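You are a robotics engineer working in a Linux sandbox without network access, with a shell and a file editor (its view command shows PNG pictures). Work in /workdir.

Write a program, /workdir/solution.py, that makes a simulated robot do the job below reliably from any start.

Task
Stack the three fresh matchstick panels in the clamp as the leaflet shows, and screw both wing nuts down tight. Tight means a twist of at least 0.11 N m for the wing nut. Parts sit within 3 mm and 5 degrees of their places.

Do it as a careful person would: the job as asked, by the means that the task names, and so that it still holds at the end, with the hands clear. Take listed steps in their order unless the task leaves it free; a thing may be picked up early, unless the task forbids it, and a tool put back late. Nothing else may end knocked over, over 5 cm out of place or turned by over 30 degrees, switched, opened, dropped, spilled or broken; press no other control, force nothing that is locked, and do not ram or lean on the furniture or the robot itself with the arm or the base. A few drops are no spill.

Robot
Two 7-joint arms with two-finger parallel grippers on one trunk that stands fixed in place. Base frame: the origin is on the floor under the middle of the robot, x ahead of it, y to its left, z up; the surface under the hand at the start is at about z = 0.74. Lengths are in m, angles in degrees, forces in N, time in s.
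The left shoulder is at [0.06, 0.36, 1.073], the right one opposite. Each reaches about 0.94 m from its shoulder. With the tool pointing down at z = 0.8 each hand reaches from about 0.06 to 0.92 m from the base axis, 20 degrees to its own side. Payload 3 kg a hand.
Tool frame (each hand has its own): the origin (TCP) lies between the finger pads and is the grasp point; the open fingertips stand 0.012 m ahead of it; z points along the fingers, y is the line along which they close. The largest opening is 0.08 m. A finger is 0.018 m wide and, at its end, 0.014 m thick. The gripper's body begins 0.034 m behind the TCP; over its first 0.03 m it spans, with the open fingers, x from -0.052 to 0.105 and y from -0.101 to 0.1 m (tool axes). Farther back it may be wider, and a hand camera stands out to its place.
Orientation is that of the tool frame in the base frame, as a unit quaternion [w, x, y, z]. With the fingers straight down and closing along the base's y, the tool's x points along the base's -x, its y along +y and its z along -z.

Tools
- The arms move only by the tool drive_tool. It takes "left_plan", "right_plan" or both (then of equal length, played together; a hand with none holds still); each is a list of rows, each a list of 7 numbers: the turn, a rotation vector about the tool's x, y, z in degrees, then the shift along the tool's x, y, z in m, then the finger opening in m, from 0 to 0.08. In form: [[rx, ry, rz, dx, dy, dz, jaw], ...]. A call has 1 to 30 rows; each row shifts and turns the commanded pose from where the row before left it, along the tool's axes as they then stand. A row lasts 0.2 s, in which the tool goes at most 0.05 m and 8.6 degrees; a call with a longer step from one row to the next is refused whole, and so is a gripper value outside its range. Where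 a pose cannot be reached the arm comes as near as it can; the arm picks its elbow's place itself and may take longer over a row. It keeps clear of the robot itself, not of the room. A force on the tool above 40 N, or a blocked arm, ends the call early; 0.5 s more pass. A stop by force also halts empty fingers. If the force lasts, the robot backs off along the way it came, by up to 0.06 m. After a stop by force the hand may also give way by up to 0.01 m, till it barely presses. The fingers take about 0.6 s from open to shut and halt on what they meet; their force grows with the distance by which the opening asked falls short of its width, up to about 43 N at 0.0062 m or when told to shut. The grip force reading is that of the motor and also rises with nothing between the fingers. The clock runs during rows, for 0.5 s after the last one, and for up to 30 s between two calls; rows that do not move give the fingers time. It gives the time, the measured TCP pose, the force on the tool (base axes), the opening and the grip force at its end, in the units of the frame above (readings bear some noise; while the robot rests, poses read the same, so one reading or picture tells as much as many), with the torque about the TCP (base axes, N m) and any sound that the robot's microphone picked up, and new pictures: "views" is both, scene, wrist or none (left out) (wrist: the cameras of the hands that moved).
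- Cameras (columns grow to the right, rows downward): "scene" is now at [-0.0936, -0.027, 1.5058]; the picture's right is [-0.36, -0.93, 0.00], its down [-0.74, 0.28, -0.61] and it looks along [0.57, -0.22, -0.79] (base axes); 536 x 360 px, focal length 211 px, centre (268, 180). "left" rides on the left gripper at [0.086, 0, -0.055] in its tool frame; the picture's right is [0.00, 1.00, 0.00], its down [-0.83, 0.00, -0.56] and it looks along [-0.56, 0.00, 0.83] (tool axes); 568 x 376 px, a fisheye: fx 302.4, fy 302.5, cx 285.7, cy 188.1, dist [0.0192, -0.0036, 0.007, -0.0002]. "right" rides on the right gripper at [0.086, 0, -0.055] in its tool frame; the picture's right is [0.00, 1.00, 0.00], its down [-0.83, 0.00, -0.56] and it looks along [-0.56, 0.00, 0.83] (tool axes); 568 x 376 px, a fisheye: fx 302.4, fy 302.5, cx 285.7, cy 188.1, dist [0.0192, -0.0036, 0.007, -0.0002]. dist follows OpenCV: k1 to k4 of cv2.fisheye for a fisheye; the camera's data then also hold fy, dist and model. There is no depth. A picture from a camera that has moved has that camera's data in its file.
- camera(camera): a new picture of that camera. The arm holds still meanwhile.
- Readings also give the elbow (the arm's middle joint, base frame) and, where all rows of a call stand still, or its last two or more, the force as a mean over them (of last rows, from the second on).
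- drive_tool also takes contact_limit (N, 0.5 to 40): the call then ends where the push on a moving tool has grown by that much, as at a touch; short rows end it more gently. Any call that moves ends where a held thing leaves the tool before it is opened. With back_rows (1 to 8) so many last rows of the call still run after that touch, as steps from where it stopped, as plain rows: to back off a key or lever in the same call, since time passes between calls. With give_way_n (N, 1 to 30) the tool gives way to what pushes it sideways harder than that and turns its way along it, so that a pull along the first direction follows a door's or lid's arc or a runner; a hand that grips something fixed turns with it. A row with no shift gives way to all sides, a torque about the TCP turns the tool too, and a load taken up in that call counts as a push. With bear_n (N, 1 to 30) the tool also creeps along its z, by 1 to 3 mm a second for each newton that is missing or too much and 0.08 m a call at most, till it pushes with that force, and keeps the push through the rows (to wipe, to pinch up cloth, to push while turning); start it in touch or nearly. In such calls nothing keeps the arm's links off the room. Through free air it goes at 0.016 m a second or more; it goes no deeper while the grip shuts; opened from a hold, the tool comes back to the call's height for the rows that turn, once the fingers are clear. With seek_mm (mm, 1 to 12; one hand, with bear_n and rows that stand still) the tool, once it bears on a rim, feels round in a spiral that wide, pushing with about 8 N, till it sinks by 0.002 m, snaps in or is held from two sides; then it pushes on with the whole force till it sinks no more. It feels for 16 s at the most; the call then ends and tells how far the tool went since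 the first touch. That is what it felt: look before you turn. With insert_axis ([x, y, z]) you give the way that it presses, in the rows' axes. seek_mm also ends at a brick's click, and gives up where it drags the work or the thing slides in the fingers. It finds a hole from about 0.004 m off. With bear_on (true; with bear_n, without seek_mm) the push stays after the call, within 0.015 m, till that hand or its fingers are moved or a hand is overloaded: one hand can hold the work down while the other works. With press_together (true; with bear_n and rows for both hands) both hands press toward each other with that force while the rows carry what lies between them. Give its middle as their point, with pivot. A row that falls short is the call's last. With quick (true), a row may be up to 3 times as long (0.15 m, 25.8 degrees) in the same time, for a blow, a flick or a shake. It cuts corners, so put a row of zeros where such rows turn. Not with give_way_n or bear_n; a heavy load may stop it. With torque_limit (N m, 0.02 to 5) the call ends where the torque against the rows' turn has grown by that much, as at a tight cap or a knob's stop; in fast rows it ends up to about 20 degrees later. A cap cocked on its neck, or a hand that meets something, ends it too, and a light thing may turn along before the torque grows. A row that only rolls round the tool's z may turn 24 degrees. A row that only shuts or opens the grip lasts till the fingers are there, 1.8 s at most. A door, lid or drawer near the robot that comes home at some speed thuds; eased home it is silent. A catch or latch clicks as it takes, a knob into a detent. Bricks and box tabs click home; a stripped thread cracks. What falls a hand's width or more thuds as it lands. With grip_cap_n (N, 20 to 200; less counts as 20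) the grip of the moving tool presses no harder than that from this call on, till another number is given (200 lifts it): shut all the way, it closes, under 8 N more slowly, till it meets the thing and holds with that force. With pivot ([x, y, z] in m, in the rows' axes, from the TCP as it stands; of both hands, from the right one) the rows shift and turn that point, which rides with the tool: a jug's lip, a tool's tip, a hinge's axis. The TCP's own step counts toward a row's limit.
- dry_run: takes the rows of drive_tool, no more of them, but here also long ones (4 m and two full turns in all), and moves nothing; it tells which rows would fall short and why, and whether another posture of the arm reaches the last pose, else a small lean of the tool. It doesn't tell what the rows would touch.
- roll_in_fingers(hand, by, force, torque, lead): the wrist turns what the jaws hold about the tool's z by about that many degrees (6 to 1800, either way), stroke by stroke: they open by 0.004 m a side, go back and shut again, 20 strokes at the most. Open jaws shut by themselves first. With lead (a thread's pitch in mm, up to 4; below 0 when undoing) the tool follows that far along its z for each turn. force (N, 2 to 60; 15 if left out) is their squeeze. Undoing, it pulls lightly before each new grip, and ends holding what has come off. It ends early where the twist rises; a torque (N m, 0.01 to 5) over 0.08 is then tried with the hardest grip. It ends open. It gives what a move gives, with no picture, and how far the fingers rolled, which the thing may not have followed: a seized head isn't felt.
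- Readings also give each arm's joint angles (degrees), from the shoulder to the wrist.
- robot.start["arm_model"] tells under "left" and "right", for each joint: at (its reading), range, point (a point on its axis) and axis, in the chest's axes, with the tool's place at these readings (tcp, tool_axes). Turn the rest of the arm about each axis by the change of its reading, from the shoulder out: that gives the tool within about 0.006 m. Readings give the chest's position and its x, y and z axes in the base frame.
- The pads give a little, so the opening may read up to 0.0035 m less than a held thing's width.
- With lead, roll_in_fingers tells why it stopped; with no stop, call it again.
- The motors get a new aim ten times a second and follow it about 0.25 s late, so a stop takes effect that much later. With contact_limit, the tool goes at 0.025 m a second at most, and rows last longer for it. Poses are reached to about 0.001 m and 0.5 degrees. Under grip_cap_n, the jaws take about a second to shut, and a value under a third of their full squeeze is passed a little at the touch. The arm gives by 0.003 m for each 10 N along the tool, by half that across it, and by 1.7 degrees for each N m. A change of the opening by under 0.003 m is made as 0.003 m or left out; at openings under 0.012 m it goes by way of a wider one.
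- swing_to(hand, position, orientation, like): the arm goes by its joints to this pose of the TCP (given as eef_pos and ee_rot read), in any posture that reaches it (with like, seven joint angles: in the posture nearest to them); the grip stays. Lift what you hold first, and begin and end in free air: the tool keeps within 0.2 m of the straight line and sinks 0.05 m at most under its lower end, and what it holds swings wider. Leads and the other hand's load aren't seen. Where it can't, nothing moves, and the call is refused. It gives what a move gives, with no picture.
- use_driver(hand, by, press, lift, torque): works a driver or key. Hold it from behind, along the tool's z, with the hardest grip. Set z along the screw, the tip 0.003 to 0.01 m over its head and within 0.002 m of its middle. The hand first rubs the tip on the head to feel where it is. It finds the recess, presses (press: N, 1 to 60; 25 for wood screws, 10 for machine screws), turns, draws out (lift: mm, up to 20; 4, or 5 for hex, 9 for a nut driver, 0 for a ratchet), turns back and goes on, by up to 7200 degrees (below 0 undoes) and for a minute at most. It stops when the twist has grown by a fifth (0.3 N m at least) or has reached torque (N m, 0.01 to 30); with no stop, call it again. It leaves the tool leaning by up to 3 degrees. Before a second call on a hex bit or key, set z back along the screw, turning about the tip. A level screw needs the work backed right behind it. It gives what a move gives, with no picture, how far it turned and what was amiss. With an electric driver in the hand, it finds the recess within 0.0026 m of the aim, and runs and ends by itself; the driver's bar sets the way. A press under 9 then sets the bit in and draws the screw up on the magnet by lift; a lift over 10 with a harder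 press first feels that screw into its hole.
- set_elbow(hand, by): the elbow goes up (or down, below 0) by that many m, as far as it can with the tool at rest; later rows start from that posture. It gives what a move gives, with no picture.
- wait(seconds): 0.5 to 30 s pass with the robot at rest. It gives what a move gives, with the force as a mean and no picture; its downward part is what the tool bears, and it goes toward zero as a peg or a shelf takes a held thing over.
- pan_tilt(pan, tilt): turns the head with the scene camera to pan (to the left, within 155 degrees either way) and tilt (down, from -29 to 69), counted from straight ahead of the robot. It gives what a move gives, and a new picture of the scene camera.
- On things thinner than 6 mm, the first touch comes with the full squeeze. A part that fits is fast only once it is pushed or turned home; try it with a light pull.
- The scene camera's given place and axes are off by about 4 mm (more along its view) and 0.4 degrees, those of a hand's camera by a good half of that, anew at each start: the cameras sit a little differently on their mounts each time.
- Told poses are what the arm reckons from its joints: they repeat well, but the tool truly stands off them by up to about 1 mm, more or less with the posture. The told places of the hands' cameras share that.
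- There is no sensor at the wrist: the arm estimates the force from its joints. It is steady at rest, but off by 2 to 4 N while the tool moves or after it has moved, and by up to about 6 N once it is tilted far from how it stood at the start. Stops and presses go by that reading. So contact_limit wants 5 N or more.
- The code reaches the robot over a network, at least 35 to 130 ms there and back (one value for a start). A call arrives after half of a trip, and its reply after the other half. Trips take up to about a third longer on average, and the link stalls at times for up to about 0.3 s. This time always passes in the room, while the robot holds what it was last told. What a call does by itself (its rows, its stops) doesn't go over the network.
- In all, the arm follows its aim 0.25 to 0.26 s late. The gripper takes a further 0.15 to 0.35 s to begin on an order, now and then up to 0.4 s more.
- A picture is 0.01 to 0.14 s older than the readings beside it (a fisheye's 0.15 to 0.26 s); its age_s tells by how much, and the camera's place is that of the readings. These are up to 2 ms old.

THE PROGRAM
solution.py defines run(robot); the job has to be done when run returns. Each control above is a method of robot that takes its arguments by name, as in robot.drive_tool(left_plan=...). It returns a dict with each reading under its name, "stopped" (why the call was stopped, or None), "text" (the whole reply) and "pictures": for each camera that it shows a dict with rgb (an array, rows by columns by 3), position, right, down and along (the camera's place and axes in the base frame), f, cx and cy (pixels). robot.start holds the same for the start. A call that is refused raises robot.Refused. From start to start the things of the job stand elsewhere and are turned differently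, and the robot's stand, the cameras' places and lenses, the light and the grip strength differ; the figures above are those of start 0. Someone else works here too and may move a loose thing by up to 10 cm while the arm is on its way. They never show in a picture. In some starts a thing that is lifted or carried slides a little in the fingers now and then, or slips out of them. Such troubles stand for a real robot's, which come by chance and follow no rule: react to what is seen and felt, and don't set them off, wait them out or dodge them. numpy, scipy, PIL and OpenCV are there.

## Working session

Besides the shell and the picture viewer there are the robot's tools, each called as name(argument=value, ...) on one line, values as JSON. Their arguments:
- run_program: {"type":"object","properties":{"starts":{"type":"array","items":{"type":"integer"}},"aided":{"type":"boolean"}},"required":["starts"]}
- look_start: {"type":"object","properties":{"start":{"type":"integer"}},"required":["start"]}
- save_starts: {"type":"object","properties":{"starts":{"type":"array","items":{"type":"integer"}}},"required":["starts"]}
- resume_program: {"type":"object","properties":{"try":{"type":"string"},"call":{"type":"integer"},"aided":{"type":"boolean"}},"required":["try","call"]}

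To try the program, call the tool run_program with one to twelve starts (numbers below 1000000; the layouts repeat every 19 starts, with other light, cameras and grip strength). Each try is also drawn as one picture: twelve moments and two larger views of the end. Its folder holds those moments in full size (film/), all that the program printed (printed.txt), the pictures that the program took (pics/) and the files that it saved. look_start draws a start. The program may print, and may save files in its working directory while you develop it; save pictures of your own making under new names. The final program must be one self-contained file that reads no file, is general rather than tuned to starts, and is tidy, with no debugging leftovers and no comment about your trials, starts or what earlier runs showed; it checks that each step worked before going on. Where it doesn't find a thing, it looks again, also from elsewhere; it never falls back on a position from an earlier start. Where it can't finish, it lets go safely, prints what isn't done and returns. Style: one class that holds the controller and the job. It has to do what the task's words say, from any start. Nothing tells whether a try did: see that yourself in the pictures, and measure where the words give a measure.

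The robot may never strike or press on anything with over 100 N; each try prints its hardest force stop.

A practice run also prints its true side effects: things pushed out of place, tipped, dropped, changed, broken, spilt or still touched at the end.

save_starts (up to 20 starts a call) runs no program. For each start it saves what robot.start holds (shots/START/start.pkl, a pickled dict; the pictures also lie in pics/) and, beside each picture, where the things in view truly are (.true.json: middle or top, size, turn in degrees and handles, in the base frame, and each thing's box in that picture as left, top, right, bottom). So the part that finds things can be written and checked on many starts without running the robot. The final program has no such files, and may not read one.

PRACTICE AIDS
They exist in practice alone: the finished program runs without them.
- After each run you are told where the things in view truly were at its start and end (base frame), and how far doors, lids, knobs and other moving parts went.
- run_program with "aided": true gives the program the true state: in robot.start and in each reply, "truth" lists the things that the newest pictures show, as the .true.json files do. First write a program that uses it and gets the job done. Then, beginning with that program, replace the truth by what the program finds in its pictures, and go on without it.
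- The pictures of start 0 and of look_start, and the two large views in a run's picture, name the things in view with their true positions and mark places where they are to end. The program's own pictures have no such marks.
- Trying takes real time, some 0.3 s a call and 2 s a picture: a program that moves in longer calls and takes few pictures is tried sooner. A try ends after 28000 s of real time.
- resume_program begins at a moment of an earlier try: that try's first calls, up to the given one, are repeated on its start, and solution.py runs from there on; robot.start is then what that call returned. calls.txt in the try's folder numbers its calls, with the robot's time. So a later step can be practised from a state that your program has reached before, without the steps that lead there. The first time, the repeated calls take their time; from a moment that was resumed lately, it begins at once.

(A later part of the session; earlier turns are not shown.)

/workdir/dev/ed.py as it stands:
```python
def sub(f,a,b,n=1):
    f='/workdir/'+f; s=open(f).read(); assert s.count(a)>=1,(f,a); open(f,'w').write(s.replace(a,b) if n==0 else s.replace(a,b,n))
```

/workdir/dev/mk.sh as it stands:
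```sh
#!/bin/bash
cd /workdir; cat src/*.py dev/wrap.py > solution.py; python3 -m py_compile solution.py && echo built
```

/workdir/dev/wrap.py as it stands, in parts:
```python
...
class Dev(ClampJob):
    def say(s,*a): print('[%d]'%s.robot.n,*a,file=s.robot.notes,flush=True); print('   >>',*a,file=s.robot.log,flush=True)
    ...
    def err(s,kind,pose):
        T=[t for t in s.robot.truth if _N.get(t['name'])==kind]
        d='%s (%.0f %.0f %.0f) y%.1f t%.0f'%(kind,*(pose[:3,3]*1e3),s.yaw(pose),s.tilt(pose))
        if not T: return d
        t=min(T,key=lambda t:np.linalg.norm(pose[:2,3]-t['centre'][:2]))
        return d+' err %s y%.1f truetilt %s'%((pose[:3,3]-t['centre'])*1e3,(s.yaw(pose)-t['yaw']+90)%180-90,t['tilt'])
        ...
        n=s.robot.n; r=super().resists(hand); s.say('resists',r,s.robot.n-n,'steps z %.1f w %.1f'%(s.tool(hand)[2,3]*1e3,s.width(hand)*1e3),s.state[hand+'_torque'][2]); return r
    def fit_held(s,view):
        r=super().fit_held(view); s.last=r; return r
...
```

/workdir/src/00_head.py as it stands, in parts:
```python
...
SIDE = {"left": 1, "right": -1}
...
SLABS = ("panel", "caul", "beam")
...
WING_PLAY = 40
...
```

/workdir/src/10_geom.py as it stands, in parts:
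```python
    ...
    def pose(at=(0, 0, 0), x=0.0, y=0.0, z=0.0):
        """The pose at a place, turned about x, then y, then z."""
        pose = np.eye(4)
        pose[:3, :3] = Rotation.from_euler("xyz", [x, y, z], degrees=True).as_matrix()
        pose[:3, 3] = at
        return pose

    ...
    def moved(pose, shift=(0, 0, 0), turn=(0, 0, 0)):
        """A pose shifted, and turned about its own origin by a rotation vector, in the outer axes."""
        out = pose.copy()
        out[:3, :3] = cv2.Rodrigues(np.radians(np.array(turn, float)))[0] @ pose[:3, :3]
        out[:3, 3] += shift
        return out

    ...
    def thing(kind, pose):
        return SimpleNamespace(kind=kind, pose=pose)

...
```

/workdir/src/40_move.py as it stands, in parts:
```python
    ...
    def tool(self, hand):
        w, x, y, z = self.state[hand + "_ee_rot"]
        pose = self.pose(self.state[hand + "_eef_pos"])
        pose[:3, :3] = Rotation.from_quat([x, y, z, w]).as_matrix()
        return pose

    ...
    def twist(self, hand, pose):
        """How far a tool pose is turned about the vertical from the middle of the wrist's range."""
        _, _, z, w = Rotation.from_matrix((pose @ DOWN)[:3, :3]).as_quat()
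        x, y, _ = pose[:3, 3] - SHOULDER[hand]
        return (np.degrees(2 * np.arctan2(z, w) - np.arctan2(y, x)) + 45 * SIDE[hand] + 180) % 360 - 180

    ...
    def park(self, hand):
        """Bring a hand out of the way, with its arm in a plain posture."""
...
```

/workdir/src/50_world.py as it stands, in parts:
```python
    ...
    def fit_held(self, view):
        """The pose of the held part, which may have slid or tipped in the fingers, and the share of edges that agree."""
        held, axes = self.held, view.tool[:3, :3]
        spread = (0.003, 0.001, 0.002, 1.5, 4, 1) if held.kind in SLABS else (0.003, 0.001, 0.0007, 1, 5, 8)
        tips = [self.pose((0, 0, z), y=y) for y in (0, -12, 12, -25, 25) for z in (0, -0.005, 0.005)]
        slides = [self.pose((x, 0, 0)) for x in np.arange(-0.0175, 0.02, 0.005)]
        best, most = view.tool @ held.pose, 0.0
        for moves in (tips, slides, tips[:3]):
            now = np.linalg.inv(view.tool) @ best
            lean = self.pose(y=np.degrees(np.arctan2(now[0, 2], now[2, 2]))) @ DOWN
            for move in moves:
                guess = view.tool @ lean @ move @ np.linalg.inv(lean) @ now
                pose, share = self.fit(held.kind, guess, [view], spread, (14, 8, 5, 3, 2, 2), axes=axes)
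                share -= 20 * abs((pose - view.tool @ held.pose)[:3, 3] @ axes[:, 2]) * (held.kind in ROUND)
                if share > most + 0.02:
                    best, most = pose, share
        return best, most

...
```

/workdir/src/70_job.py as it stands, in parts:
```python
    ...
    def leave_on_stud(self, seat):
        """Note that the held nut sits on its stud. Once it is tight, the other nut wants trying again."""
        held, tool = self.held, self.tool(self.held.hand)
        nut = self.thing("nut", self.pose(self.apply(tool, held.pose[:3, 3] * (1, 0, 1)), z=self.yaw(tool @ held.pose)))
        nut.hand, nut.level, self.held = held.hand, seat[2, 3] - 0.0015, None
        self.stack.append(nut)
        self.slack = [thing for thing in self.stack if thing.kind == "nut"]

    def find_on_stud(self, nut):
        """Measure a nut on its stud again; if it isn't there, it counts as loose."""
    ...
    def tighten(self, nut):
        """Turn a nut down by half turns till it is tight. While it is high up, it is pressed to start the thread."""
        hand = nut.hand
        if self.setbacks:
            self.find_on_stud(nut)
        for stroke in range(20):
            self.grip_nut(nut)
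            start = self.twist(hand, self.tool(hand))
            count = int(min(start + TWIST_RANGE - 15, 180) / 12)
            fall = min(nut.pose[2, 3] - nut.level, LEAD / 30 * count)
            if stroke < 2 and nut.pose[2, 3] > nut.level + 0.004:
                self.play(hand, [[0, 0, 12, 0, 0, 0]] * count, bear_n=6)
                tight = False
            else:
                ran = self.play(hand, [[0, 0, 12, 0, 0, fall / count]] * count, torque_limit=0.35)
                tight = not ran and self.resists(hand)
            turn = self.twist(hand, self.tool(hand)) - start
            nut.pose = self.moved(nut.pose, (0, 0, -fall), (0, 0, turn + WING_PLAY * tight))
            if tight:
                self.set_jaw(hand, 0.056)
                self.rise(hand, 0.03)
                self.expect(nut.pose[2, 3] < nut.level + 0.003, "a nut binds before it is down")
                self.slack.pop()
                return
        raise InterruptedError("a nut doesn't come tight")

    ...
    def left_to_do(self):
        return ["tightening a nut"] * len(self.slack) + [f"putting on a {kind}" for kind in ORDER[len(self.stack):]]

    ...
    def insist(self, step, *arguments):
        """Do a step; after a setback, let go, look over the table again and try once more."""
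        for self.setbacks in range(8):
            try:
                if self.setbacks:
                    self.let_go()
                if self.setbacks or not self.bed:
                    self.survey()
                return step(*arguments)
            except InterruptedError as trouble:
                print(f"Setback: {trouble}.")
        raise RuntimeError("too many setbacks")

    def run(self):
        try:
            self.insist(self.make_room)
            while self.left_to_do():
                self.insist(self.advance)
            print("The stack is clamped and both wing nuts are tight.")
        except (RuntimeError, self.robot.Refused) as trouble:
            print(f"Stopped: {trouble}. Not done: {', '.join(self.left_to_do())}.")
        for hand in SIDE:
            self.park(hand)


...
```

```bash
cd /workdir/dev && python3 - <<'E'
from ed import sub
sub('src/50_world.py','''        best, most = view.tool @ held.pose, 0.0
        for moves in (tips, slides, tips[:3]):''','''        rolls = [self.pose(x=x) for x in (-7, 7) if held.kind in SLABS]
        best, most = view.tool @ held.pose, 0.0
        for moves in (tips, slides, tips[:3] + rolls):''')
sub('src/70_job.py','''        """Note that the held nut sits on its stud. Once it is tight, the other nut wants trying again."""''','''        """Note that the held nut sits on its stud and wants tightening."""''')
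sub('src/70_job.py','''        nut.hand, nut.level, self.held = held.hand, seat[2, 3] - 0.0015, None
        self.stack.append(nut)
        self.slack = [thing for thing in self.stack if thing.kind == "nut"]
''','''        nut.hand, nut.level, nut.rounds, self.held = held.hand, seat[2, 3] - 0.0015, 0, None
        self.stack.append(nut)
        self.slack.append(nut)
''')
sub('src/70_job.py','''        """Turn a nut down by half turns till it is tight. While it is high up, it is pressed to start the thread."""
        hand = nut.hand
        if self.setbacks:
''','''        """Turn a nut down by half turns till it is tight. While it is high up, it is pressed to start the thread.

        A nut eases off while the other one is slack, so they are tried in turn till one of them hardly moves.
        """
        hand, turned = nut.hand, 0.0
        if self.setbacks or nut.rounds:
''')
sub('src/70_job.py','''            turn = self.twist(hand, self.tool(hand)) - start
            nut.pose = self.moved(nut.pose, (0, 0, -fall), (0, 0, turn + WING_PLAY * tight))
''','''            turn = self.twist(hand, self.tool(hand)) - start + WING_PLAY * tight
            nut.pose, turned = self.moved(nut.pose, (0, 0, -fall), (0, 0, turn)), turned - turn
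''')
sub('src/70_job.py','''                self.slack.pop()
                return
''','''                nut.rounds += 1
                again = turned > 25 and nut.rounds < 4
                self.slack = [other for other in self.stack if again and other.kind == "nut" and other is not nut]
                return
''')
sub('src/70_job.py','''            except InterruptedError as trouble:
                print(f"Setback''','''            except (InterruptedError, self.robot.Refused) as trouble:
                print(f"Setback''')
sub('src/70_job.py','''        except (RuntimeError, self.robot.Refused) as trouble:
            print(f"Stopped: {trouble}. Not done: {', '.join(self.left_to_do())}.")
        for hand in SIDE:
            self.park(hand)
''','''        except RuntimeError as trouble:
            print(f"Stopped: {trouble}. Not done: {', '.join(self.left_to_do())}.")
        for step, *arguments in ((self.let_go,), (self.park, "left"), (self.park, "right")):
            try:
                step(*arguments)
            except (InterruptedError, RuntimeError, self.robot.Refused) as trouble:
                print(f"While clearing the hands: {trouble}.")
''')
sub('dev/wrap.py','''    def fit_held(s,view):''','''    def find_on_stud(s,nut):
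        super().find_on_stud(nut); s.say('on stud',s.err('nut',nut.pose))
    def fit_held(s,view):''')
E
./mk.sh; export OMP_NUM_THREADS=1; python3 t13.py 0 1 2 3 4 5 6 7 8 > a.txt & python3 t13.py 9 10 11 12 13 14 15 16 17 > b.txt; wait; cat a.txt b.txt | sed 's/ bo [^|]*|/ |/' | cut -c1-250
```

```text
built
0 10 9 be 2/0 ca 1/0 ca 1/0 pa 1/0 pa 1/0 pa 1/0 nu 0/0 nu 1/-0t123 co 2/0 co 1/0 be 1/-0 | pa 0.82/0.62 ca 0.90/0.31 be 0.79/0.31 co 0.97/0.63 nu 0.71/0.63 19s 0s
1 10 9 be 0/-0t8 ca 0/0 ca 0/0 pa 0/0 pa 1/0 pa 1/0 nu 1/1t91 nu 0/0 co 0/0 co 1/0 be 1/0 | pa 0.83/0.55 ca 0.89/0.40 be 0.95/0.34 co 0.86/0.57 nu 0.82/0.29 21s 0s
2 10 9 be 1/0 ca 1/0 ca 1/0 pa 2/0 pa 2/0 pa 1/0 nu 1/0 nu 1/0 co 2/0 co 1/0 be 3/-0 | pa 0.81/0.54 ca 0.86/0.26 be 0.98/0.24 co 0.95/0.35 nu 0.74/0.44 19s 0s
3 10 9 be 1/0 ca 1/0 ca 1/0 pa 0/0 pa 0/0 pa 0/0 nu 1/0 nu 1/0 co 1/0 co 1/0 be 1/0 | pa 0.80/0.92 ca 0.86/0.43 be 0.90/0.27 co 0.89/0.63 nu 0.71/0.55 22s 0s
4 10 9 be 1/0 ca 1/0 ca 1/0 pa 1/0 pa 1/0 pa 1/0 nu 0/0 nu 1/0 co 0/0 co 0/0 be 1/-0 | pa 0.83/0.47 ca 0.88/0.12 be 0.94/0.19 co 0.95/0.41 nu 0.89/0.43 20s 1s
5 10 9 be 1/0 ca 1/0 ca 1/0 pa 1/0 pa 1/0 pa 1/0 nu 0/0 nu 0/0 co 0/0 co 1/0 be 1/-0 | pa 0.80/0.56 ca 0.87/0.34 be 0.87/0.40 co 0.93/0.54 nu 0.89/0.60 20s 0s
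6 10 9 be 1/0t7 ca 1/0 ca 1/0 pa 0/0 pa 0/0 pa 0/0 nu 1/1t87 nu 0/0 co 0/0 co 0/0 be 0/0 | pa 0.89/0.57 ca 0.65/0.12 be 0.85/0.45 co 0.82/0.47 nu 0.76/0.58 21s 0s
7 10 9 be 1/0 ca 0/0 ca 1/0 pa 3/0 pa 1/0 pa 1/0 nu 0/0 nu 0/0 co 1/0 co 3/0 be 1/0 | pa 0.86/0.55 ca 0.91/0.45 be 0.97/0.17 co 0.82/0.54 nu 0.79/0.34 23s 0s
8 10 9 be 2/0 ca 0/0 ca 1/0 pa 0/2t2 pa 0/0 pa 0/0 nu 1/0 nu 1/0 co 1/0 co 2/0 be 1/0 | pa 0.68/0.59 ca 0.94/0.26 be 0.94/0.30 co 0.84/0.82 nu 0.85/0.36 21s 0s
9 10 9 be 0/0 ca 1/0 ca 1/0 pa 1/0 pa 1/0 pa 1/0 nu 1/0 nu 1/1t89 co 1/0 co 0/0 be 1/0 | pa 0.63/0.49 ca 0.91/0.46 be 0.94/0.29 co 0.98/0.50 nu 0.89/0.49 19s 0s
10 10 9 be 1/0 ca 1/0 ca 2/0 pa 1/0 pa 0/0 pa 1/0 nu 1/0 nu 1/1t92 co 1/0 co 0/0 be 1/0 | pa 0.84/0.54 ca 0.82/0.31 be 0.91/0.30 co 0.96/0.65 nu 0.65/0.23 20s 0s
11 10 9 be 1/0 ca 1/0 ca 1/0 pa 1/0 pa 1/0 pa 1/0 nu 1/0 nu 1/0 co 1/0 co 0/0 be 1/1 | pa 0.86/0.48 ca 0.81/0.27 be 0.96/0.42 co 0.90/0.41 nu 0.70/0.38 20s 0s
12 10 9 be 1/0 ca 0/0 ca 1/0 pa 1/0 pa 1/0 pa 0/0 nu 2/0 nu 1/-3 co 1/0 co 2/1t5 be 2/-0 | pa 0.79/0.83 ca 0.73/0.15 be 0.97/0.36 co 0.89/0.54 nu 0.62/0.30 20s 1s
13 10 9 be 0/0 ca 1/0 ca 0/0 pa 0/0 pa 1/0 pa 1/0 nu 0/0 nu 1/0 co 1/0 co 1/0 be 0/-0 | pa 0.89/0.52 ca 0.92/0.47 be 0.84/0.32 co 0.90/0.57 nu 0.91/0.58 19s 0s
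14 10 9 be 1/0t8 ca 1/0 ca 0/0 pa 1/0 pa 1/0 pa 1/0 nu 1/0 nu 2/0 co 1/0 co 1/0 be 0/-0 | pa 0.85/0.48 ca 0.60/0.26 be 0.72/0.23 co 0.87/0.53 nu 0.75/0.59 22s 0s
15 10 9 be 0/0 ca 1/0 ca 1/0 pa 2/0 pa 2/0 pa 2/0 nu 1/0 nu 1/0 co 1/0 co 2/0 be 2/-0 | pa 0.82/0.50 ca 0.84/0.20 be 0.82/0.33 co 0.94/0.00 nu 0.82/0.20 16s 0s
16 10 9 be 0/0 ca 1/0 ca 0/0 pa 2/0 pa 2/0 pa 1/0 nu 1/0 nu 1/0 co 1/0 co 0/0 be 1/-0 | pa 0.77/0.48 ca 0.85/0.26 be 0.82/0.25 co 0.88/0.51 nu 0.81/0.58 21s 0s
17 10 9 be 1/0 ca 1/0 ca 1/0 pa 1/0 pa 1/0 pa 1/0 nu 0/0 nu 0/0 co 1/0 co 1/0 be 1/-0 | pa 0.80/0.56 ca 0.88/0.26 be 0.93/0.43 co 0.96/0.71 nu 0.86/0.42 21s 0s
```

run_program(starts=[9,18,2,5,6,7], aided=true)

```text
start 9: the program ran to its end; ended at 998 s after 517 calls; force stops 1, the hardest at 40 N; side effects: none; picture: runs/031_start9/film.png
truly, at the start (base frame, m): fresh panel middle [0.564, 0.065, 0.766], turned -90.0 degrees; caul middle [0.484, -0.41, 0.767], turned -90.0 degrees; fresh panel middle [0.474, 0.065, 0.766], turned -90.0 degrees; caul middle [0.394, -0.41, 0.767], turned -90.0 degrees; fresh panel middle [0.384, 0.065, 0.766], turned -90.0 degrees; clamp beam middle [0.582, -0.11, 0.761], turned 93.0 degrees; collar middle [0.341, -0.283, 0.757], turned 25.0 degrees; collar middle [0.428, -0.026, 0.757], turned -84.0 degrees; wing nut middle [0.305, -0.169, 0.748], turned 70.0 degrees; wing nut middle [0.554, -0.315, 0.762], turned -85.0 degrees; clamp bed middle [0.489, -0.17, 0.803], turned -90.0 degrees; clamp kit board middle [0.474, -0.17, 0.751], turned -90.0 degrees; clamp kit leaflet middle [0.776, -0.095, 0.873], turned -101.0 degrees
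truly, at the end (base frame, m): fresh panel middle [0.489, -0.171, 0.773], turned -90.0 degrees; caul middle [0.489, -0.17, 0.781], turned -90.0 degrees; fresh panel middle [0.488, -0.17, 0.79], turned -90.0 degrees; caul middle [0.489, -0.171, 0.799], turned -90.0 degrees; fresh panel middle [0.489, -0.17, 0.808], turned -90.0 degrees; clamp beam middle [0.489, -0.17, 0.82], turned 90.0 degrees; collar middle [0.489, -0.098, 0.835], turned 42.0 degrees; collar middle [0.488, -0.243, 0.835], turned -96.0 degrees; wing nut middle [0.489, -0.098, 0.851], turned -104.0 degrees; wing nut middle [0.489, -0.242, 0.851], turned -33.0 degrees; burnisher middle [0.389, -0.732, 0.779], turned -90.0 degrees; rubbing cork middle [0.319, -0.732, 0.771], turned -90.0 degrees; stain bottle middle [0.464, -0.732, 0.778], turned -90.0 degrees; wax brush middle [0.469, -0.812, 0.785], turned -90.0 degrees; oil bottle middle [0.397, -0.812, 0.775], turned -90.0 degrees; wax tin middle [0.319, -0.812, 0.76], turned -90.0 degrees
Setback: there is no room to grip the nut.
The stack is clamped and both wing nuts are tight.
calls 517 pics 83 real 825

start 18: the program ran to its end; ended at 899 s after 459 calls; force stops 0; side effects: none; picture: runs/031_start18/film.png
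truly, at the start (base frame, m): fresh panel middle [0.564, 0.215, 0.766], turned -90.0 degrees; caul middle [0.484, -0.26, 0.767], turned -90.0 degrees; fresh panel middle [0.474, 0.215, 0.766], turned -90.0 degrees; caul middle [0.394, -0.26, 0.767], turned -90.0 degrees; fresh panel middle [0.384, 0.215, 0.766], turned -90.0 degrees; clamp beam middle [0.598, 0.002, 0.761], turned 80.0 degrees; collar middle [0.353, 0.022, 0.757], turned -42.0 degrees; collar middle [0.401, -0.055, 0.757], turned 90.0 degrees; wing nut middle [0.562, -0.227, 0.762], turned -111.0 degrees; wing nut middle [0.546, -0.327, 0.762], turned -131.0 degrees; clamp bed middle [0.489, -0.02, 0.803], turned -90.0 degrees; clamp kit leaflet middle [0.78, 0.011, 0.873], turned -85.0 degrees; clamp kit board middle [0.474, -0.02, 0.751], turned -90.0 degrees
truly, at the end (base frame, m): fresh panel middle [0.489, -0.019, 0.773], turned -90.0 degrees; caul middle [0.488, -0.02, 0.781], turned -90.0 degrees; fresh panel middle [0.489, -0.02, 0.79], turned -90.0 degrees; caul middle [0.489, -0.02, 0.799], turned -90.0 degrees; fresh panel middle [0.489, -0.02, 0.807], turned -90.0 degrees; clamp beam middle [0.489, -0.02, 0.82], turned 90.0 degrees; collar middle [0.488, -0.092, 0.834], turned 7.0 degrees; collar middle [0.489, 0.051, 0.835], turned 156.0 degrees; wing nut middle [0.489, -0.092, 0.85], turned -112.0 degrees; wing nut middle [0.489, 0.052, 0.851], turned -68.0 degrees; burnisher middle [0.389, -0.582, 0.779], turned -90.0 degrees; rubbing cork middle [0.319, -0.582, 0.771], turned -90.0 degrees; wax brush middle [0.469, -0.662, 0.785], turned -90.0 degrees; stain bottle middle [0.464, -0.582, 0.778], turned -90.0 degrees; oil bottle middle [0.397, -0.662, 0.775], turned -90.0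 degrees; wax tin middle [0.319, -0.662, 0.76], turned -90.0 degrees
The stack is clamped and both wing nuts are tight.
calls 459 pics 75 real 794

start 2: the program ran to its end; ended at 892 s after 468 calls; force stops 0; side effects: none; picture: runs/031_start2/film.png
truly, at the start (base frame, m): fresh panel middle [0.664, 0.165, 0.766], turned -90.0 degrees; caul middle [0.584, -0.31, 0.767], turned -90.0 degrees; fresh panel middle [0.574, 0.165, 0.766], turned -90.0 degrees; caul middle [0.494, -0.31, 0.767], turned -90.0 degrees; fresh panel middle [0.484, 0.165, 0.766], turned -90.0 degrees; clamp beam middle [0.66, -0.303, 0.761], turned -80.0 degrees; collar middle [0.645, 0.263, 0.757], turned -14.0 degrees; collar middle [0.687, 0.053, 0.757], turned -180.0 degrees; wing nut middle [0.439, 0.131, 0.762], turned -94.0 degrees; wing nut middle [0.675, -0.098, 0.762], turned -151.0 degrees; clamp bed middle [0.589, -0.07, 0.803], turned -90.0 degrees; clamp kit board middle [0.574, -0.07, 0.751], turned -90.0 degrees; clamp kit leaflet middle [0.874, -0.053, 0.873], turned -98.0 degrees
truly, at the end (base frame, m): fresh panel middle [0.589, -0.07, 0.791], turned -90.0 degrees; caul middle [0.59, -0.071, 0.8], turned -90.0 degrees; fresh panel middle [0.589, -0.07, 0.774], turned -91.0 degrees; caul middle [0.589, -0.07, 0.782], turned -90.0 degrees; fresh panel middle [0.59, -0.07, 0.808], turned -90.0 degrees; clamp beam middle [0.589, -0.07, 0.821], turned -91.0 degrees; collar middle [0.589, 0.002, 0.836], turned -58.0 degrees; collar middle [0.589, -0.141, 0.836], turned 104.0 degrees; wing nut middle [0.589, -0.142, 0.852], turned -170.0 degrees; wing nut middle [0.589, 0.002, 0.852], turned 26.0 degrees; rubbing cork middle [0.419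, -0.632, 0.771], turned -90.0 degrees; burnisher middle [0.489, -0.632, 0.779], turned -90.0 degrees; wax tin middle [0.419, -0.712, 0.76], turned -90.0 degrees; oil bottle middle [0.497, -0.712, 0.775], turned -90.0 degrees; stain bottle middle [0.564, -0.632, 0.778], turned -90.0 degrees; wax brush middle [0.569, -0.712, 0.785], turned -90.0 degrees
The stack is clamped and both wing nuts are tight.
calls 468 pics 72 real 763

start 5: the program ran to its end; ended at 1009 s after 525 calls; force stops 0; side effects: none; picture: runs/031_start5/film.png
truly, at the start (base frame, m): fresh panel middle [0.564, 0.165, 0.766], turned -90.0 degrees; caul middle [0.484, -0.31, 0.767], turned -90.0 degrees; fresh panel middle [0.474, 0.165, 0.766], turned -90.0 degrees; caul middle [0.394, -0.31, 0.767], turned -90.0 degrees; fresh panel middle [0.384, 0.165, 0.766], turned -90.0 degrees; clamp beam middle [0.567, -0.396, 0.761], turned -75.0 degrees; collar middle [0.577, 0.053, 0.757], turned 157.0 degrees; collar middle [0.367, -0.017, 0.757], turned 69.0 degrees; wing nut middle [0.329, 0.105, 0.762], turned 60.0 degrees; wing nut middle [0.347, -0.103, 0.762], turned 107.0 degrees; clamp kit leaflet middle [0.789, -0.06, 0.873], turned -103.0 degrees; clamp bed middle [0.489, -0.07, 0.803], turned -90.0 degrees; clamp kit board middle [0.474, -0.07, 0.751], turned -90.0 degrees
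truly, at the end (base frame, m): fresh panel middle [0.489, -0.07, 0.774], turned -91.0 degrees; caul middle [0.489, -0.07, 0.8], turned -90.0 degrees; fresh panel middle [0.489, -0.07, 0.808], turned -90.0 degrees; caul middle [0.49, -0.071, 0.782], turned -90.0 degrees; fresh panel middle [0.49, -0.07, 0.791], turned -90.0 degrees; clamp beam middle [0.489, -0.07, 0.821], turned -90.0 degrees; collar middle [0.489, -0.142, 0.836], turned 167.0 degrees; collar middle [0.49, 0.001, 0.836], turned 126.0 degrees; wing nut middle [0.489, -0.142, 0.852], turned -12.0 degrees; wing nut middle [0.489, 0.002, 0.852], turned 9.0 degrees; burnisher middle [0.389, -0.632, 0.779], turned -90.0 degrees; rubbing cork middle [0.319, -0.632, 0.771], turned -90.0 degrees; stain bottle middle [0.464, -0.632, 0.778], turned -90.0 degrees; wax brush middle [0.469, -0.712, 0.785], turned -90.0 degrees; oil bottle middle [0.397, -0.712, 0.775], turned -90.0 degrees; wax tin middle [0.319, -0.712, 0.76], turned -90.0 degrees
Setback: the caul slipped out of the fingers.
Setback: the panel slipped out of the fingers.
The stack is clamped and both wing nuts are tight.
calls 525 pics 90 real 845

start 6: the program ran to its end; ended at 1137 s after 632 calls; force stops 0; side effects: none; picture: runs/031_start6/film.png
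truly, at the start (base frame, m): fresh panel middle [0.664, 0.165, 0.766], turned -90.0 degrees; caul middle [0.584, -0.31, 0.767], turned -90.0 degrees; fresh panel middle [0.574, 0.165, 0.766], turned -90.0 degrees; caul middle [0.494, -0.31, 0.767], turned -90.0 degrees; fresh panel middle [0.484, 0.165, 0.766], turned -90.0 degrees; clamp beam middle [0.739, -0.323, 0.759], turned 179.0 degrees; collar middle [0.512, -0.136, 0.757], turned 102.0 degrees; collar middle [0.75, -0.187, 0.745], turned 34.0 degrees; wing nut middle [0.398, -0.028, 0.748], turned -84.0 degrees; wing nut middle [0.68, -0.072, 0.762], turned -116.0 degrees; clamp bed middle [0.589, -0.07, 0.803], turned -90.0 degrees; clamp kit board middle [0.574, -0.07, 0.751], turned -90.0 degrees; clamp kit leaflet middle [0.886, -0.055, 0.873], turned -97.0 degrees
truly, at the end (base frame, m): fresh panel middle [0.589, -0.071, 0.791], turned -91.0 degrees; caul middle [0.589, -0.07, 0.8], turned -90.0 degrees; fresh panel middle [0.589, -0.07, 0.774], turned -90.0 degrees; caul middle [0.589, -0.071, 0.782], turned -90.0 degrees; fresh panel middle [0.588, -0.07, 0.808], turned -90.0 degrees; clamp beam middle [0.588, -0.07, 0.821], turned -90.0 degrees; collar middle [0.587, -0.142, 0.836], turned 50.0 degrees; collar middle [0.589, 0.001, 0.835], turned 94.0 degrees; wing nut middle [0.589, 0.002, 0.851], turned -10.0 degrees; wing nut middle [0.589, -0.142, 0.852], turned 8.0 degrees; rubbing cork middle [0.419, -0.632, 0.771], turned -90.0 degrees; burnisher middle [0.489, -0.632, 0.779], turned -90.0 degrees; wax tin middle [0.419, -0.712, 0.76], turned -90.0 degrees; oil bottle middle [0.497, -0.712, 0.775], turned -90.0 degrees; stain bottle middle [0.564, -0.632, 0.778], turned -90.0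 degrees; wax brush middle [0.569, -0.712, 0.785], turned -90.0 degrees
Setback: the nut doesn't come to lie well.
The stack is clamped and both wing nuts are tight.
calls 632 pics 105 real 1046

start 7: the program ran to its end; ended at 866 s after 439 calls; force stops 0; side effects: none; picture: runs/031_start7/film.png
truly, at the start (base frame, m): fresh panel middle [0.664, 0.165, 0.766], turned -90.0 degrees; caul middle [0.584, -0.31, 0.767], turned -90.0 degrees; fresh panel middle [0.574, 0.165, 0.766], turned -90.0 degrees; caul middle [0.494, -0.31, 0.767], turned -90.0 degrees; fresh panel middle [0.484, 0.165, 0.766], turned -90.0 degrees; clamp beam middle [0.674, -0.31, 0.761], turned -90.0 degrees; collar middle [0.404, 0.206, 0.745], turned -158.0 degrees; collar middle [0.678, 0.016, 0.757], turned 33.0 degrees; wing nut middle [0.683, -0.039, 0.762], turned -155.0 degrees; wing nut middle [0.499, -0.028, 0.762], turned 161.0 degrees; clamp bed middle [0.589, -0.07, 0.803], turned -90.0 degrees; clamp kit board middle [0.574, -0.07, 0.751], turned -90.0 degrees; clamp kit leaflet middle [0.867, -0.008, 0.873], turned -85.0 degrees
truly, at the end (base frame, m): fresh panel middle [0.589, -0.07, 0.808], turned -90.0 degrees; caul middle [0.59, -0.07, 0.8], turned -90.0 degrees; fresh panel middle [0.589, -0.069, 0.791], turned -90.0 degrees; caul middle [0.59, -0.07, 0.782], turned -90.0 degrees; fresh panel middle [0.589, -0.072, 0.774], turned -90.0 degrees; clamp beam middle [0.589, -0.07, 0.821], turned -90.0 degrees; collar middle [0.588, -0.142, 0.836], turned 112.0 degrees; collar middle [0.589, 0.001, 0.836], turned 88.0 degrees; wing nut middle [0.589, 0.002, 0.852], turned -1.0 degrees; wing nut middle [0.589, -0.142, 0.852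], turned -162.0 degrees; rubbing cork middle [0.419, -0.632, 0.771], turned -90.0 degrees; burnisher middle [0.489, -0.632, 0.779], turned -90.0 degrees; wax tin middle [0.419, -0.712, 0.76], turned -90.0 degrees; oil bottle middle [0.497, -0.712, 0.775], turned -90.0 degrees; stain bottle middle [0.564, -0.632, 0.778], turned -90.0 degrees; wax brush middle [0.569, -0.712, 0.785], turned -90.0 degrees
The stack is clamped and both wing nuts are tight.
calls 439 pics 74 real 785
```

```bash
cd /workdir/runs && cat > ../dev/sum.sh <<'E'
#!/bin/bash
# compact summary of the notes of some runs
for d in "$@"; do echo "## $d"; grep -E "FAIL|put down|sink short|resists|on stud|level False|check" $d/notes.txt | sed -E 's/ err \[.*truetilt/ tt/; s/ steps z/ z/; s/sink short/ss/' | cut -c1-110 | tr '\n' ';' ; echo; grep -E "stopped" $d/log.txt | grep -vE "changed by as m|torque grew" | cut -c1-330; done
E
chmod +x ../dev/sum.sh; ../dev/sum.sh 031_start*; grep -B3 -A3 -E "w 0\.00[0-9]* " 031_start5/log.txt | cut -c1-260 | head -50
```

```text
## 031_start18
[55] put down beam (534 -399 761) y0.2 t0 tt 0;[280] ss 14.8 at 867.9;[349] resists True 2 z 855.4 w 17.8 1.06;[370] ss 9.1 at 862.5;[439] resists True 2 z 856.6 w 18.2 1.0;[446] on stud nut (488 53 851) y112.3 t0 tt 0;[453] resists True 2 z 856.4 w 17.3 0.41;
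281 r 3 {'bear_n': 5, 'seek_mm': 5} [0.4908, 0.0527, 0.8612] F [-0.2, 0.2, 2.1] T [0.12, 0.14, 0.15] w 0.0173 j [  26   27   18 -127] 524.4 stopped in row 3 (right hand): it sank and bears again, or is held from two sides; the commanded pose is now the measured one 
## 031_start2
[271] ss 15.6 at 868.3;[333] resists False 5 z 857.1 w 16.9 0.37;[344] resists True 6 z 856.3 w 17.4 0.42;[370] ss 9.2 at 862.6;[402] resists False 5 z 860.8 w 17.4 -0.05;[439] resists True 2 z 856.8 w 17.4 0.43;[448] on stud nut (591 5 852) y32.8 t0 tt 0;[461] resists True 6 z 856.6 w 18.2 0.48;
272 r 3 {'bear_n': 5, 'seek_mm': 5} [0.5885, 0.0023, 0.862] F [1.7, 0.4, 2.8] T [0.07, 0.43, 0.19] w 0.0164 j [  29   32    5 -132] 494.9 stopped in row 3 (right hand): it sank and bears again, or is held from two sides; the commanded pose is now the measured one 
## 031_start5
[329] ss 9.4 at 862.4;[396] resists True 3 z 856.7 w 17.7 0.56;[421] ss 14.4 at 867.9;[491] resists True 6 z 857.1 w 17.6 0.43;[498] on stud nut (489 -143 851) y1.1 t0 tt 0;[510] resists False 7 z 856.0 w 17.8 0.34;[519] resists True 4 z 855.6 w 17.6 0.53;
71 r 10 {} [0.4093, -0.1942, 0.8619] F [-1.3, -0.4, -1.5] T [0.02, -0.38, 0.01] w 0.0 j [  1  -2  24 -68] 156.8 stopped in row 6 (right hand): the held thing left the tool; the commanded pose is now the measured one 
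130 l 12 {} [0.4731, 0.1758, 0.799] F [-1.5, 2.7, -0.3] T [-0.39, -0.06, -0.15] w 0.0 j [  7  18  15 -56] 273.1 stopped in row 1 (left hand): the held thing left the tool; the commanded pose is now the measured one 
422 l 3 {'bear_n': 5, 'seek_mm': 5} [0.4895, 0.0015, 0.8619] F [0.4, 1.9, 0.5] T [-0.1, 0.13, -0.01] w 0.0173 j [22 22 18 53] 822.0 stopped in row 3 (left hand): it sank and bears again, or is held from two sides; the commanded pose is now the measured one 
## 031_start6
[54] put down nut (453 -29 762) y-89.8 t0 tt 0;[249] put down collar (694 -229 758) y-0.3 t0 tt 180;[288] put down collar (453 -129 758) y-0.1 t0 tt 0;[329] ss 8.4 at 862.2;[393] resists True 2 z 854.6 w 18.0 0.77;[412] put down nut (694 -229 762) y-90.0 t0 tt 0;[429] put down nut (694 -229 762) y90.0 t0 tt 0;[446] put down nut (694 -229 762) y90.0 t0 tt 0;[463] put down nut (694 -229 762) y90.0 t0 tt 0;[480] put down nut (694 -229 762) y90.0 t0 tt 0;[516] put down nut (694 -249 762) y60.0 t0 tt 0;[536] ss 9.4 at 862.8;[598] resists False 5 z 856.1 w 17.6 0.37;[611] resists True 8 z 856.7 w 17.6 0.45;[618] on stud nut (588 2 851) y169.8 t0 tt 0;[626] resists True 2 z 856.8 w 18.0 0.88;
52 r 13 {'contact_limit': 8} [0.4548, -0.0295, 0.7707] F [2.7, 0.2, -2.0] T [0.1, -0.28, 0.35] w 0.032 j [ 22  34  27 -21] 125.4 stopped in row 13 (right hand): the held thing left the tool; the commanded pose is now the measured one 
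## 031_start7
[209] ss 27.3 at 870.8;[257] ss 8.3 at 862.6;[323] resists True 5 z 855.7 w 17.2 0.48;[344] ss 8.5 at 862.2;[403] resists True 2 z 856.9 w 17.0 0.46;[410] on stud nut (590 1 853) y34.6 t0 tt 0;[417] resists True 2 z 857.1 w 17.7 0.68;[424] on stud nut (588 -142 853) y28.7 t0 tt 0;[433] resists True 4 z 857.6 w 17.3 0.45;
210 l 3 {'bear_n': 5, 'seek_mm': 5} [0.5877, -0.1418, 0.8474] F [1.4, -1.5, -0.3] T [0.21, 0.18, -0.16] w 0.0197 j [ 32  48  15 -38] 400.8 stopped in row 3 (left hand): it sank and bears again, or is held from two sides; the commanded pose is now the measured one 
## 031_start9
[84] put down nut (354 -170 762) y30.1 t0 tt 0;[337] ss 8.7 at 861.7;[405] resists True 2 z 855.5 w 18.2 0.77;[426] ss 8.9 at 864.1;[495] resists True 2 z 855.9 w 18.5 0.76;[502] on stud nut (489 -99 851) y-104.1 t0 tt 0;[511] resists True 4 z 855.7 w 17.6 0.51;
77 r 17 {'contact_limit': 8} [0.2986, -0.1673, 0.7527] F [-1.9, -0.3, 0.7] T [0.01, 0.02, -0.01] w 0.05 j [ 32  19  -6 100] 179.5 stopped in row 17 (right hand): the force on the tool passed its limit at 40 N (the readings are from after the stop); the commanded pose is now the measured one 
```

View /workdir/runs/031_start5/film.png

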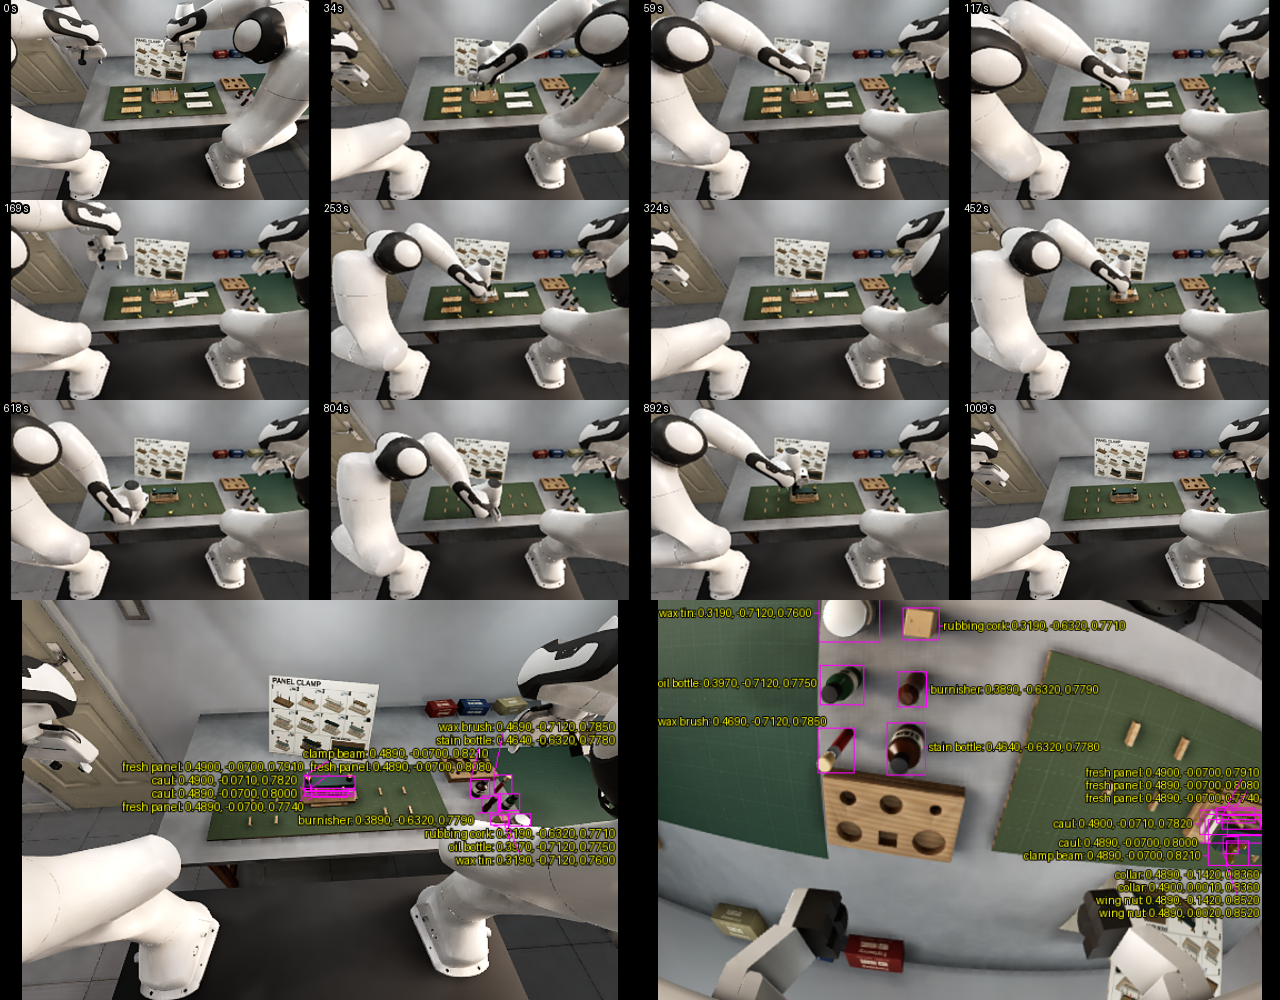

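```bash
cd /workdir/runs && sed -n '/collar t/,/nut t/p' 031_start6/notes.txt | cut -c1-170 | head -24; grep -A8 "^\[39[0-9]\] ==" 031_start6/notes.txt | cut -c1-150; echo; sed -n 3,9p 031_start9/notes.txt | cut -c1-150; echo; grep -A7 -E "^\[5[0-9]\] ==|^\[11[0-9]\] ==" 031_start5/notes.txt | cut -c1-250; python3 - <<'E'
import re,glob
for f in sorted(glob.glob('031*/notes.txt')):
    for l in open(f):
        for m in re.finditer(r'held \[([^\]]*)\] \[([^\]]*)\] (\S+)',l):
            a=[float(x) for x in m.group(1).split()]; b=[float(x) for x in m.group(2).split()]
            if abs(a[0])>2.5 or abs(a[2])>2.5 or max(map(abs,b))>4 or float(m.group(3))<0.55: print(f[4:11],l.split()[0],a,b,m.group(3))
E
```

```text
[232] == advance putting on a collar t 418.1 real 309
[237] examined r collar (749 -187 745) y0.5 t0 err [-0.8 -0.2  0.5] y-33.5 truetilt 180 score 0.99
[238] grip r cost 4.2 w22 open44 pitch-15 lean15 twist-59 z754.7
[249] put down collar (694 -229 758) y-0.3 t0 err [-1.5 -0.1  0.5] y-29.3 truetilt 180
[254] examined r collar (695 -228 758) y47.3 t0 err [-0.1  1.   0.5] y18.3 truetilt 180 score 0.99
[255] grip r cost 0.0 w22 open44 pitch0 lean0 twist-39 z766.5
[265]  held [-0.1  0.2 -0. ] [ 0  0 -1] 0.99 e[-0.7  0.6  0.3] held [-0.1 -0.  -0. ] [0 0 0] 0.98 e[-0.5  0.2  0.3] bed [-0.3 -0.8  0. ] 0.20 0.82
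[269] level True tilt 0.9 share 0.84 collar (588 3 835) y110.3 t1 err [ 0.1 -0.   0.1] y18.3 truetilt 180
[271] == advance putting on a collar t 478.4 real 349
[276] examined r collar (511 -136 758) y48.3 t0 err [-0.5  0.   0.5] y-53.7 truetilt 0 score 0.95
[277] grip r cost 2.7 w22 open44 pitch-15 lean15 twist-53 z766.7
[288] put down collar (453 -129 758) y-0.1 t0 err [-1.6 -2.4  0.5] y-53.1 truetilt 0
[293] examined r collar (454 -127 758) y48.5 t0 err [-0.9  0.1  0.5] y-4.5 truetilt 0 score 0.97
[294] grip r cost 0.0 w22 open44 pitch0 lean0 twist-27 z766.5
[304]  held [-0.6  0.3 -0.1] [0 0 0] 0.97 e[-0.9  0.7 -0. ] held [0.4 0.1 0.1] [0 0 0] 0.97 e[-0.9  0.7 -0.1] bed [-0.3 -0.1  0. ] 0.03 0.80
[308] level True tilt 0.2 share 0.84 collar (589 -142 835) y67.5 t0 err [-0.4  0.5  0.1] y-5.5 truetilt 0
[310] == advance putting on a nut t 538.8 real 391
[395] == advance putting on a nut t 709.5 real 575
[400] examined r nut (679 -72 762) y64.3 t0 err [-0.9  0.4  0.5] y0.3 truetilt 0 score 0.94
[401] grip r cost 4.0 w40 open62 pitch0 lean0 twist84 z775.0
[412] put down nut (694 -229 762) y-90.0 t0 err [-0.5 -0.1  0.5] y1.0 truetilt 0
[417] examined r nut (693 -229 762) y89.8 t0 err [-0.8 -0.1  0.5] y0.8 truetilt 0 score 0.95
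[418] grip r cost 1.0 w40 open62 pitch0 lean0 twist-57 z775.0
[429] put down nut (694 -229 762) y90.0 t0 err [-0.5 -0.1  0.5] y-0.0 truetilt 0
[434] examined r nut (694 -229 762) y89.7 t0 err [-0.3  0.2  0.5] y-0.3 truetilt 0 score 0.91
[435] grip r cost 1.0 w40 open62 pitch0 lean0 twist-57 z775.0

[45] examined r nut (305 -170 749) y-111.0 t92 err [-0.4 -0.6  1. ] y-1.0 truetilt 90 score 0.78
[63] stock beam(582 -110 761 y93 t0), caul(394 -409 767 y90 t0), caul(484 -410 767 y90 t0), panel(384 64 766 y-90 t0), panel(474 65 766 y-90 t0), pane
[72] examined r nut (304 -170 749) y-109.7 t92 err [-0.5 -0.5  1. ] y0.3 truetilt 90 score 0.81
[73] grip r cost 14.9 w40 open50 pitch92 lean0 twist-104 z752.8
[84] put down nut (354 -170 762) y30.1 t0 err [ 2.9 -4.7  0.5] y-17.9 truetilt 0
[84] == advance putting on a panel t 192.7 real 173
[90] examined l panel (564 65 766) y-89.9 t0 err [-0.3 -0.3 -0.2] y0.1 truetilt 0 score 0.97

[57] == advance putting on a caul t 130.2 real 127
[63] examined r caul (395 -310 767) y90.1 t0 err [0.6 0.3 0. ] y0.1 truetilt 0 score 0.99
[64] grip r cost 0.0 w42 open64 pitch0 lean0 twist39 z775.5
[71]  bed [0. 0. 0.] 0.00 0.95
[91] stock beam(567 -396 761 y105 t0), caul(485 -310 767 y90 t0), caul(426 -220 760 y100 t8), panel(384 165 766 y-90 t0), panel(474 165 766 y-90 t0), nut(347 -103 762 y107 t0), nut(329 105 762 y58 t0), collar(367 -17 758 y92 t0), collar(577 53 758 y3
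[95] examined r caul (427 -220 762) y99.8 t13 err [0.6 0.1 1. ] y-0.2 truetilt 168 score 0.82
[98] grip l cost 1.9 w42 open64 pitch-0 lean13 twist22 z775.1
[109]  held [-0.9  0.9  1.3] [2 0 0] 0.95 e[-0.2 -0.1  0.6] held [-0.2 -0.6 -0.1] [1 0 0] 0.93 e[-1.1  0.1  0. ] bed [ 0.8 -0.2  0. ] 0.07 0.82
--
[117] == advance putting on a panel t 254.1 real 213
[122] examined l panel (474 164 766) y-89.9 t0 err [-0.  -0.9 -0.2] y0.1 truetilt 0 score 0.74
[123] grip l cost 0.0 w42 open64 pitch0 lean0 twist-21 z775.5
[130]  bed [0. 0. 0.] 0.00 0.94
[147] stock beam(567 -396 761 y105 t0), caul(485 -310 767 y90 t0), panel(473 165 766 y-90 t0), panel(383 164 769 y-90 t0), nut(347 -103 762 y106 t0), nut(329 105 762 y60 t0), collar(367 -17 758 y96 t0), collar(577 53 758 y97 t0)
[153] examined l panel (384 165 766) y-90.0 t0 err [-0.1 -0.4 -0.2] y0.0 truetilt 0 score 0.89
[154] grip l cost 0.0 w42 open64 pitch0 lean0 twist-15 z775.5
[165]  held [ 0.1  0.7 -0.4] [0 0 0] 0.69 e[-0.7  0.   0.1] held [-0.4  0.1  0. ] [0 0 0] 0.83 e[-0.7  0.5 -0.3] bed [-0.2 -0.   0. ] 0.02 0.73
start18 [276] [-2.1, 1.4, -0.3] [0.0, -6.0, 0.0] 0.82
start18 [276] [0.3, -0.7, -0.7] [0.0, 5.0, -1.0] 0.83
start2/ [268] [0.5, -0.2, -0.1] [0.0, 0.0, -8.0] 0.88
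start2/ [367] [0.7, 1.2, -0.3] [0.0, -1.0, 7.0] 0.75
start6/ [326] [-0.7, 0.2, 0.5] [0.0, -5.0, 0.0] 0.81
start6/ [533] [0.2, 0.1, -0.3] [0.0, 0.0, -9.0] 0.82
start7/ [49] [-0.5, 0.4, 2.9] [0.0, 2.0, 0.0] 0.65
start7/ [229] [-3.2, -0.1, -0.6] [0.0, 0.0, 0.0] 0.67
start7/ [254] [-0.3, 0.4, 0.0] [0.0, -9.0, -1.0] 0.64
start7/ [341] [-1.1, 0.4, 0.1] [1.0, -5.0, 0.0] 0.72
```

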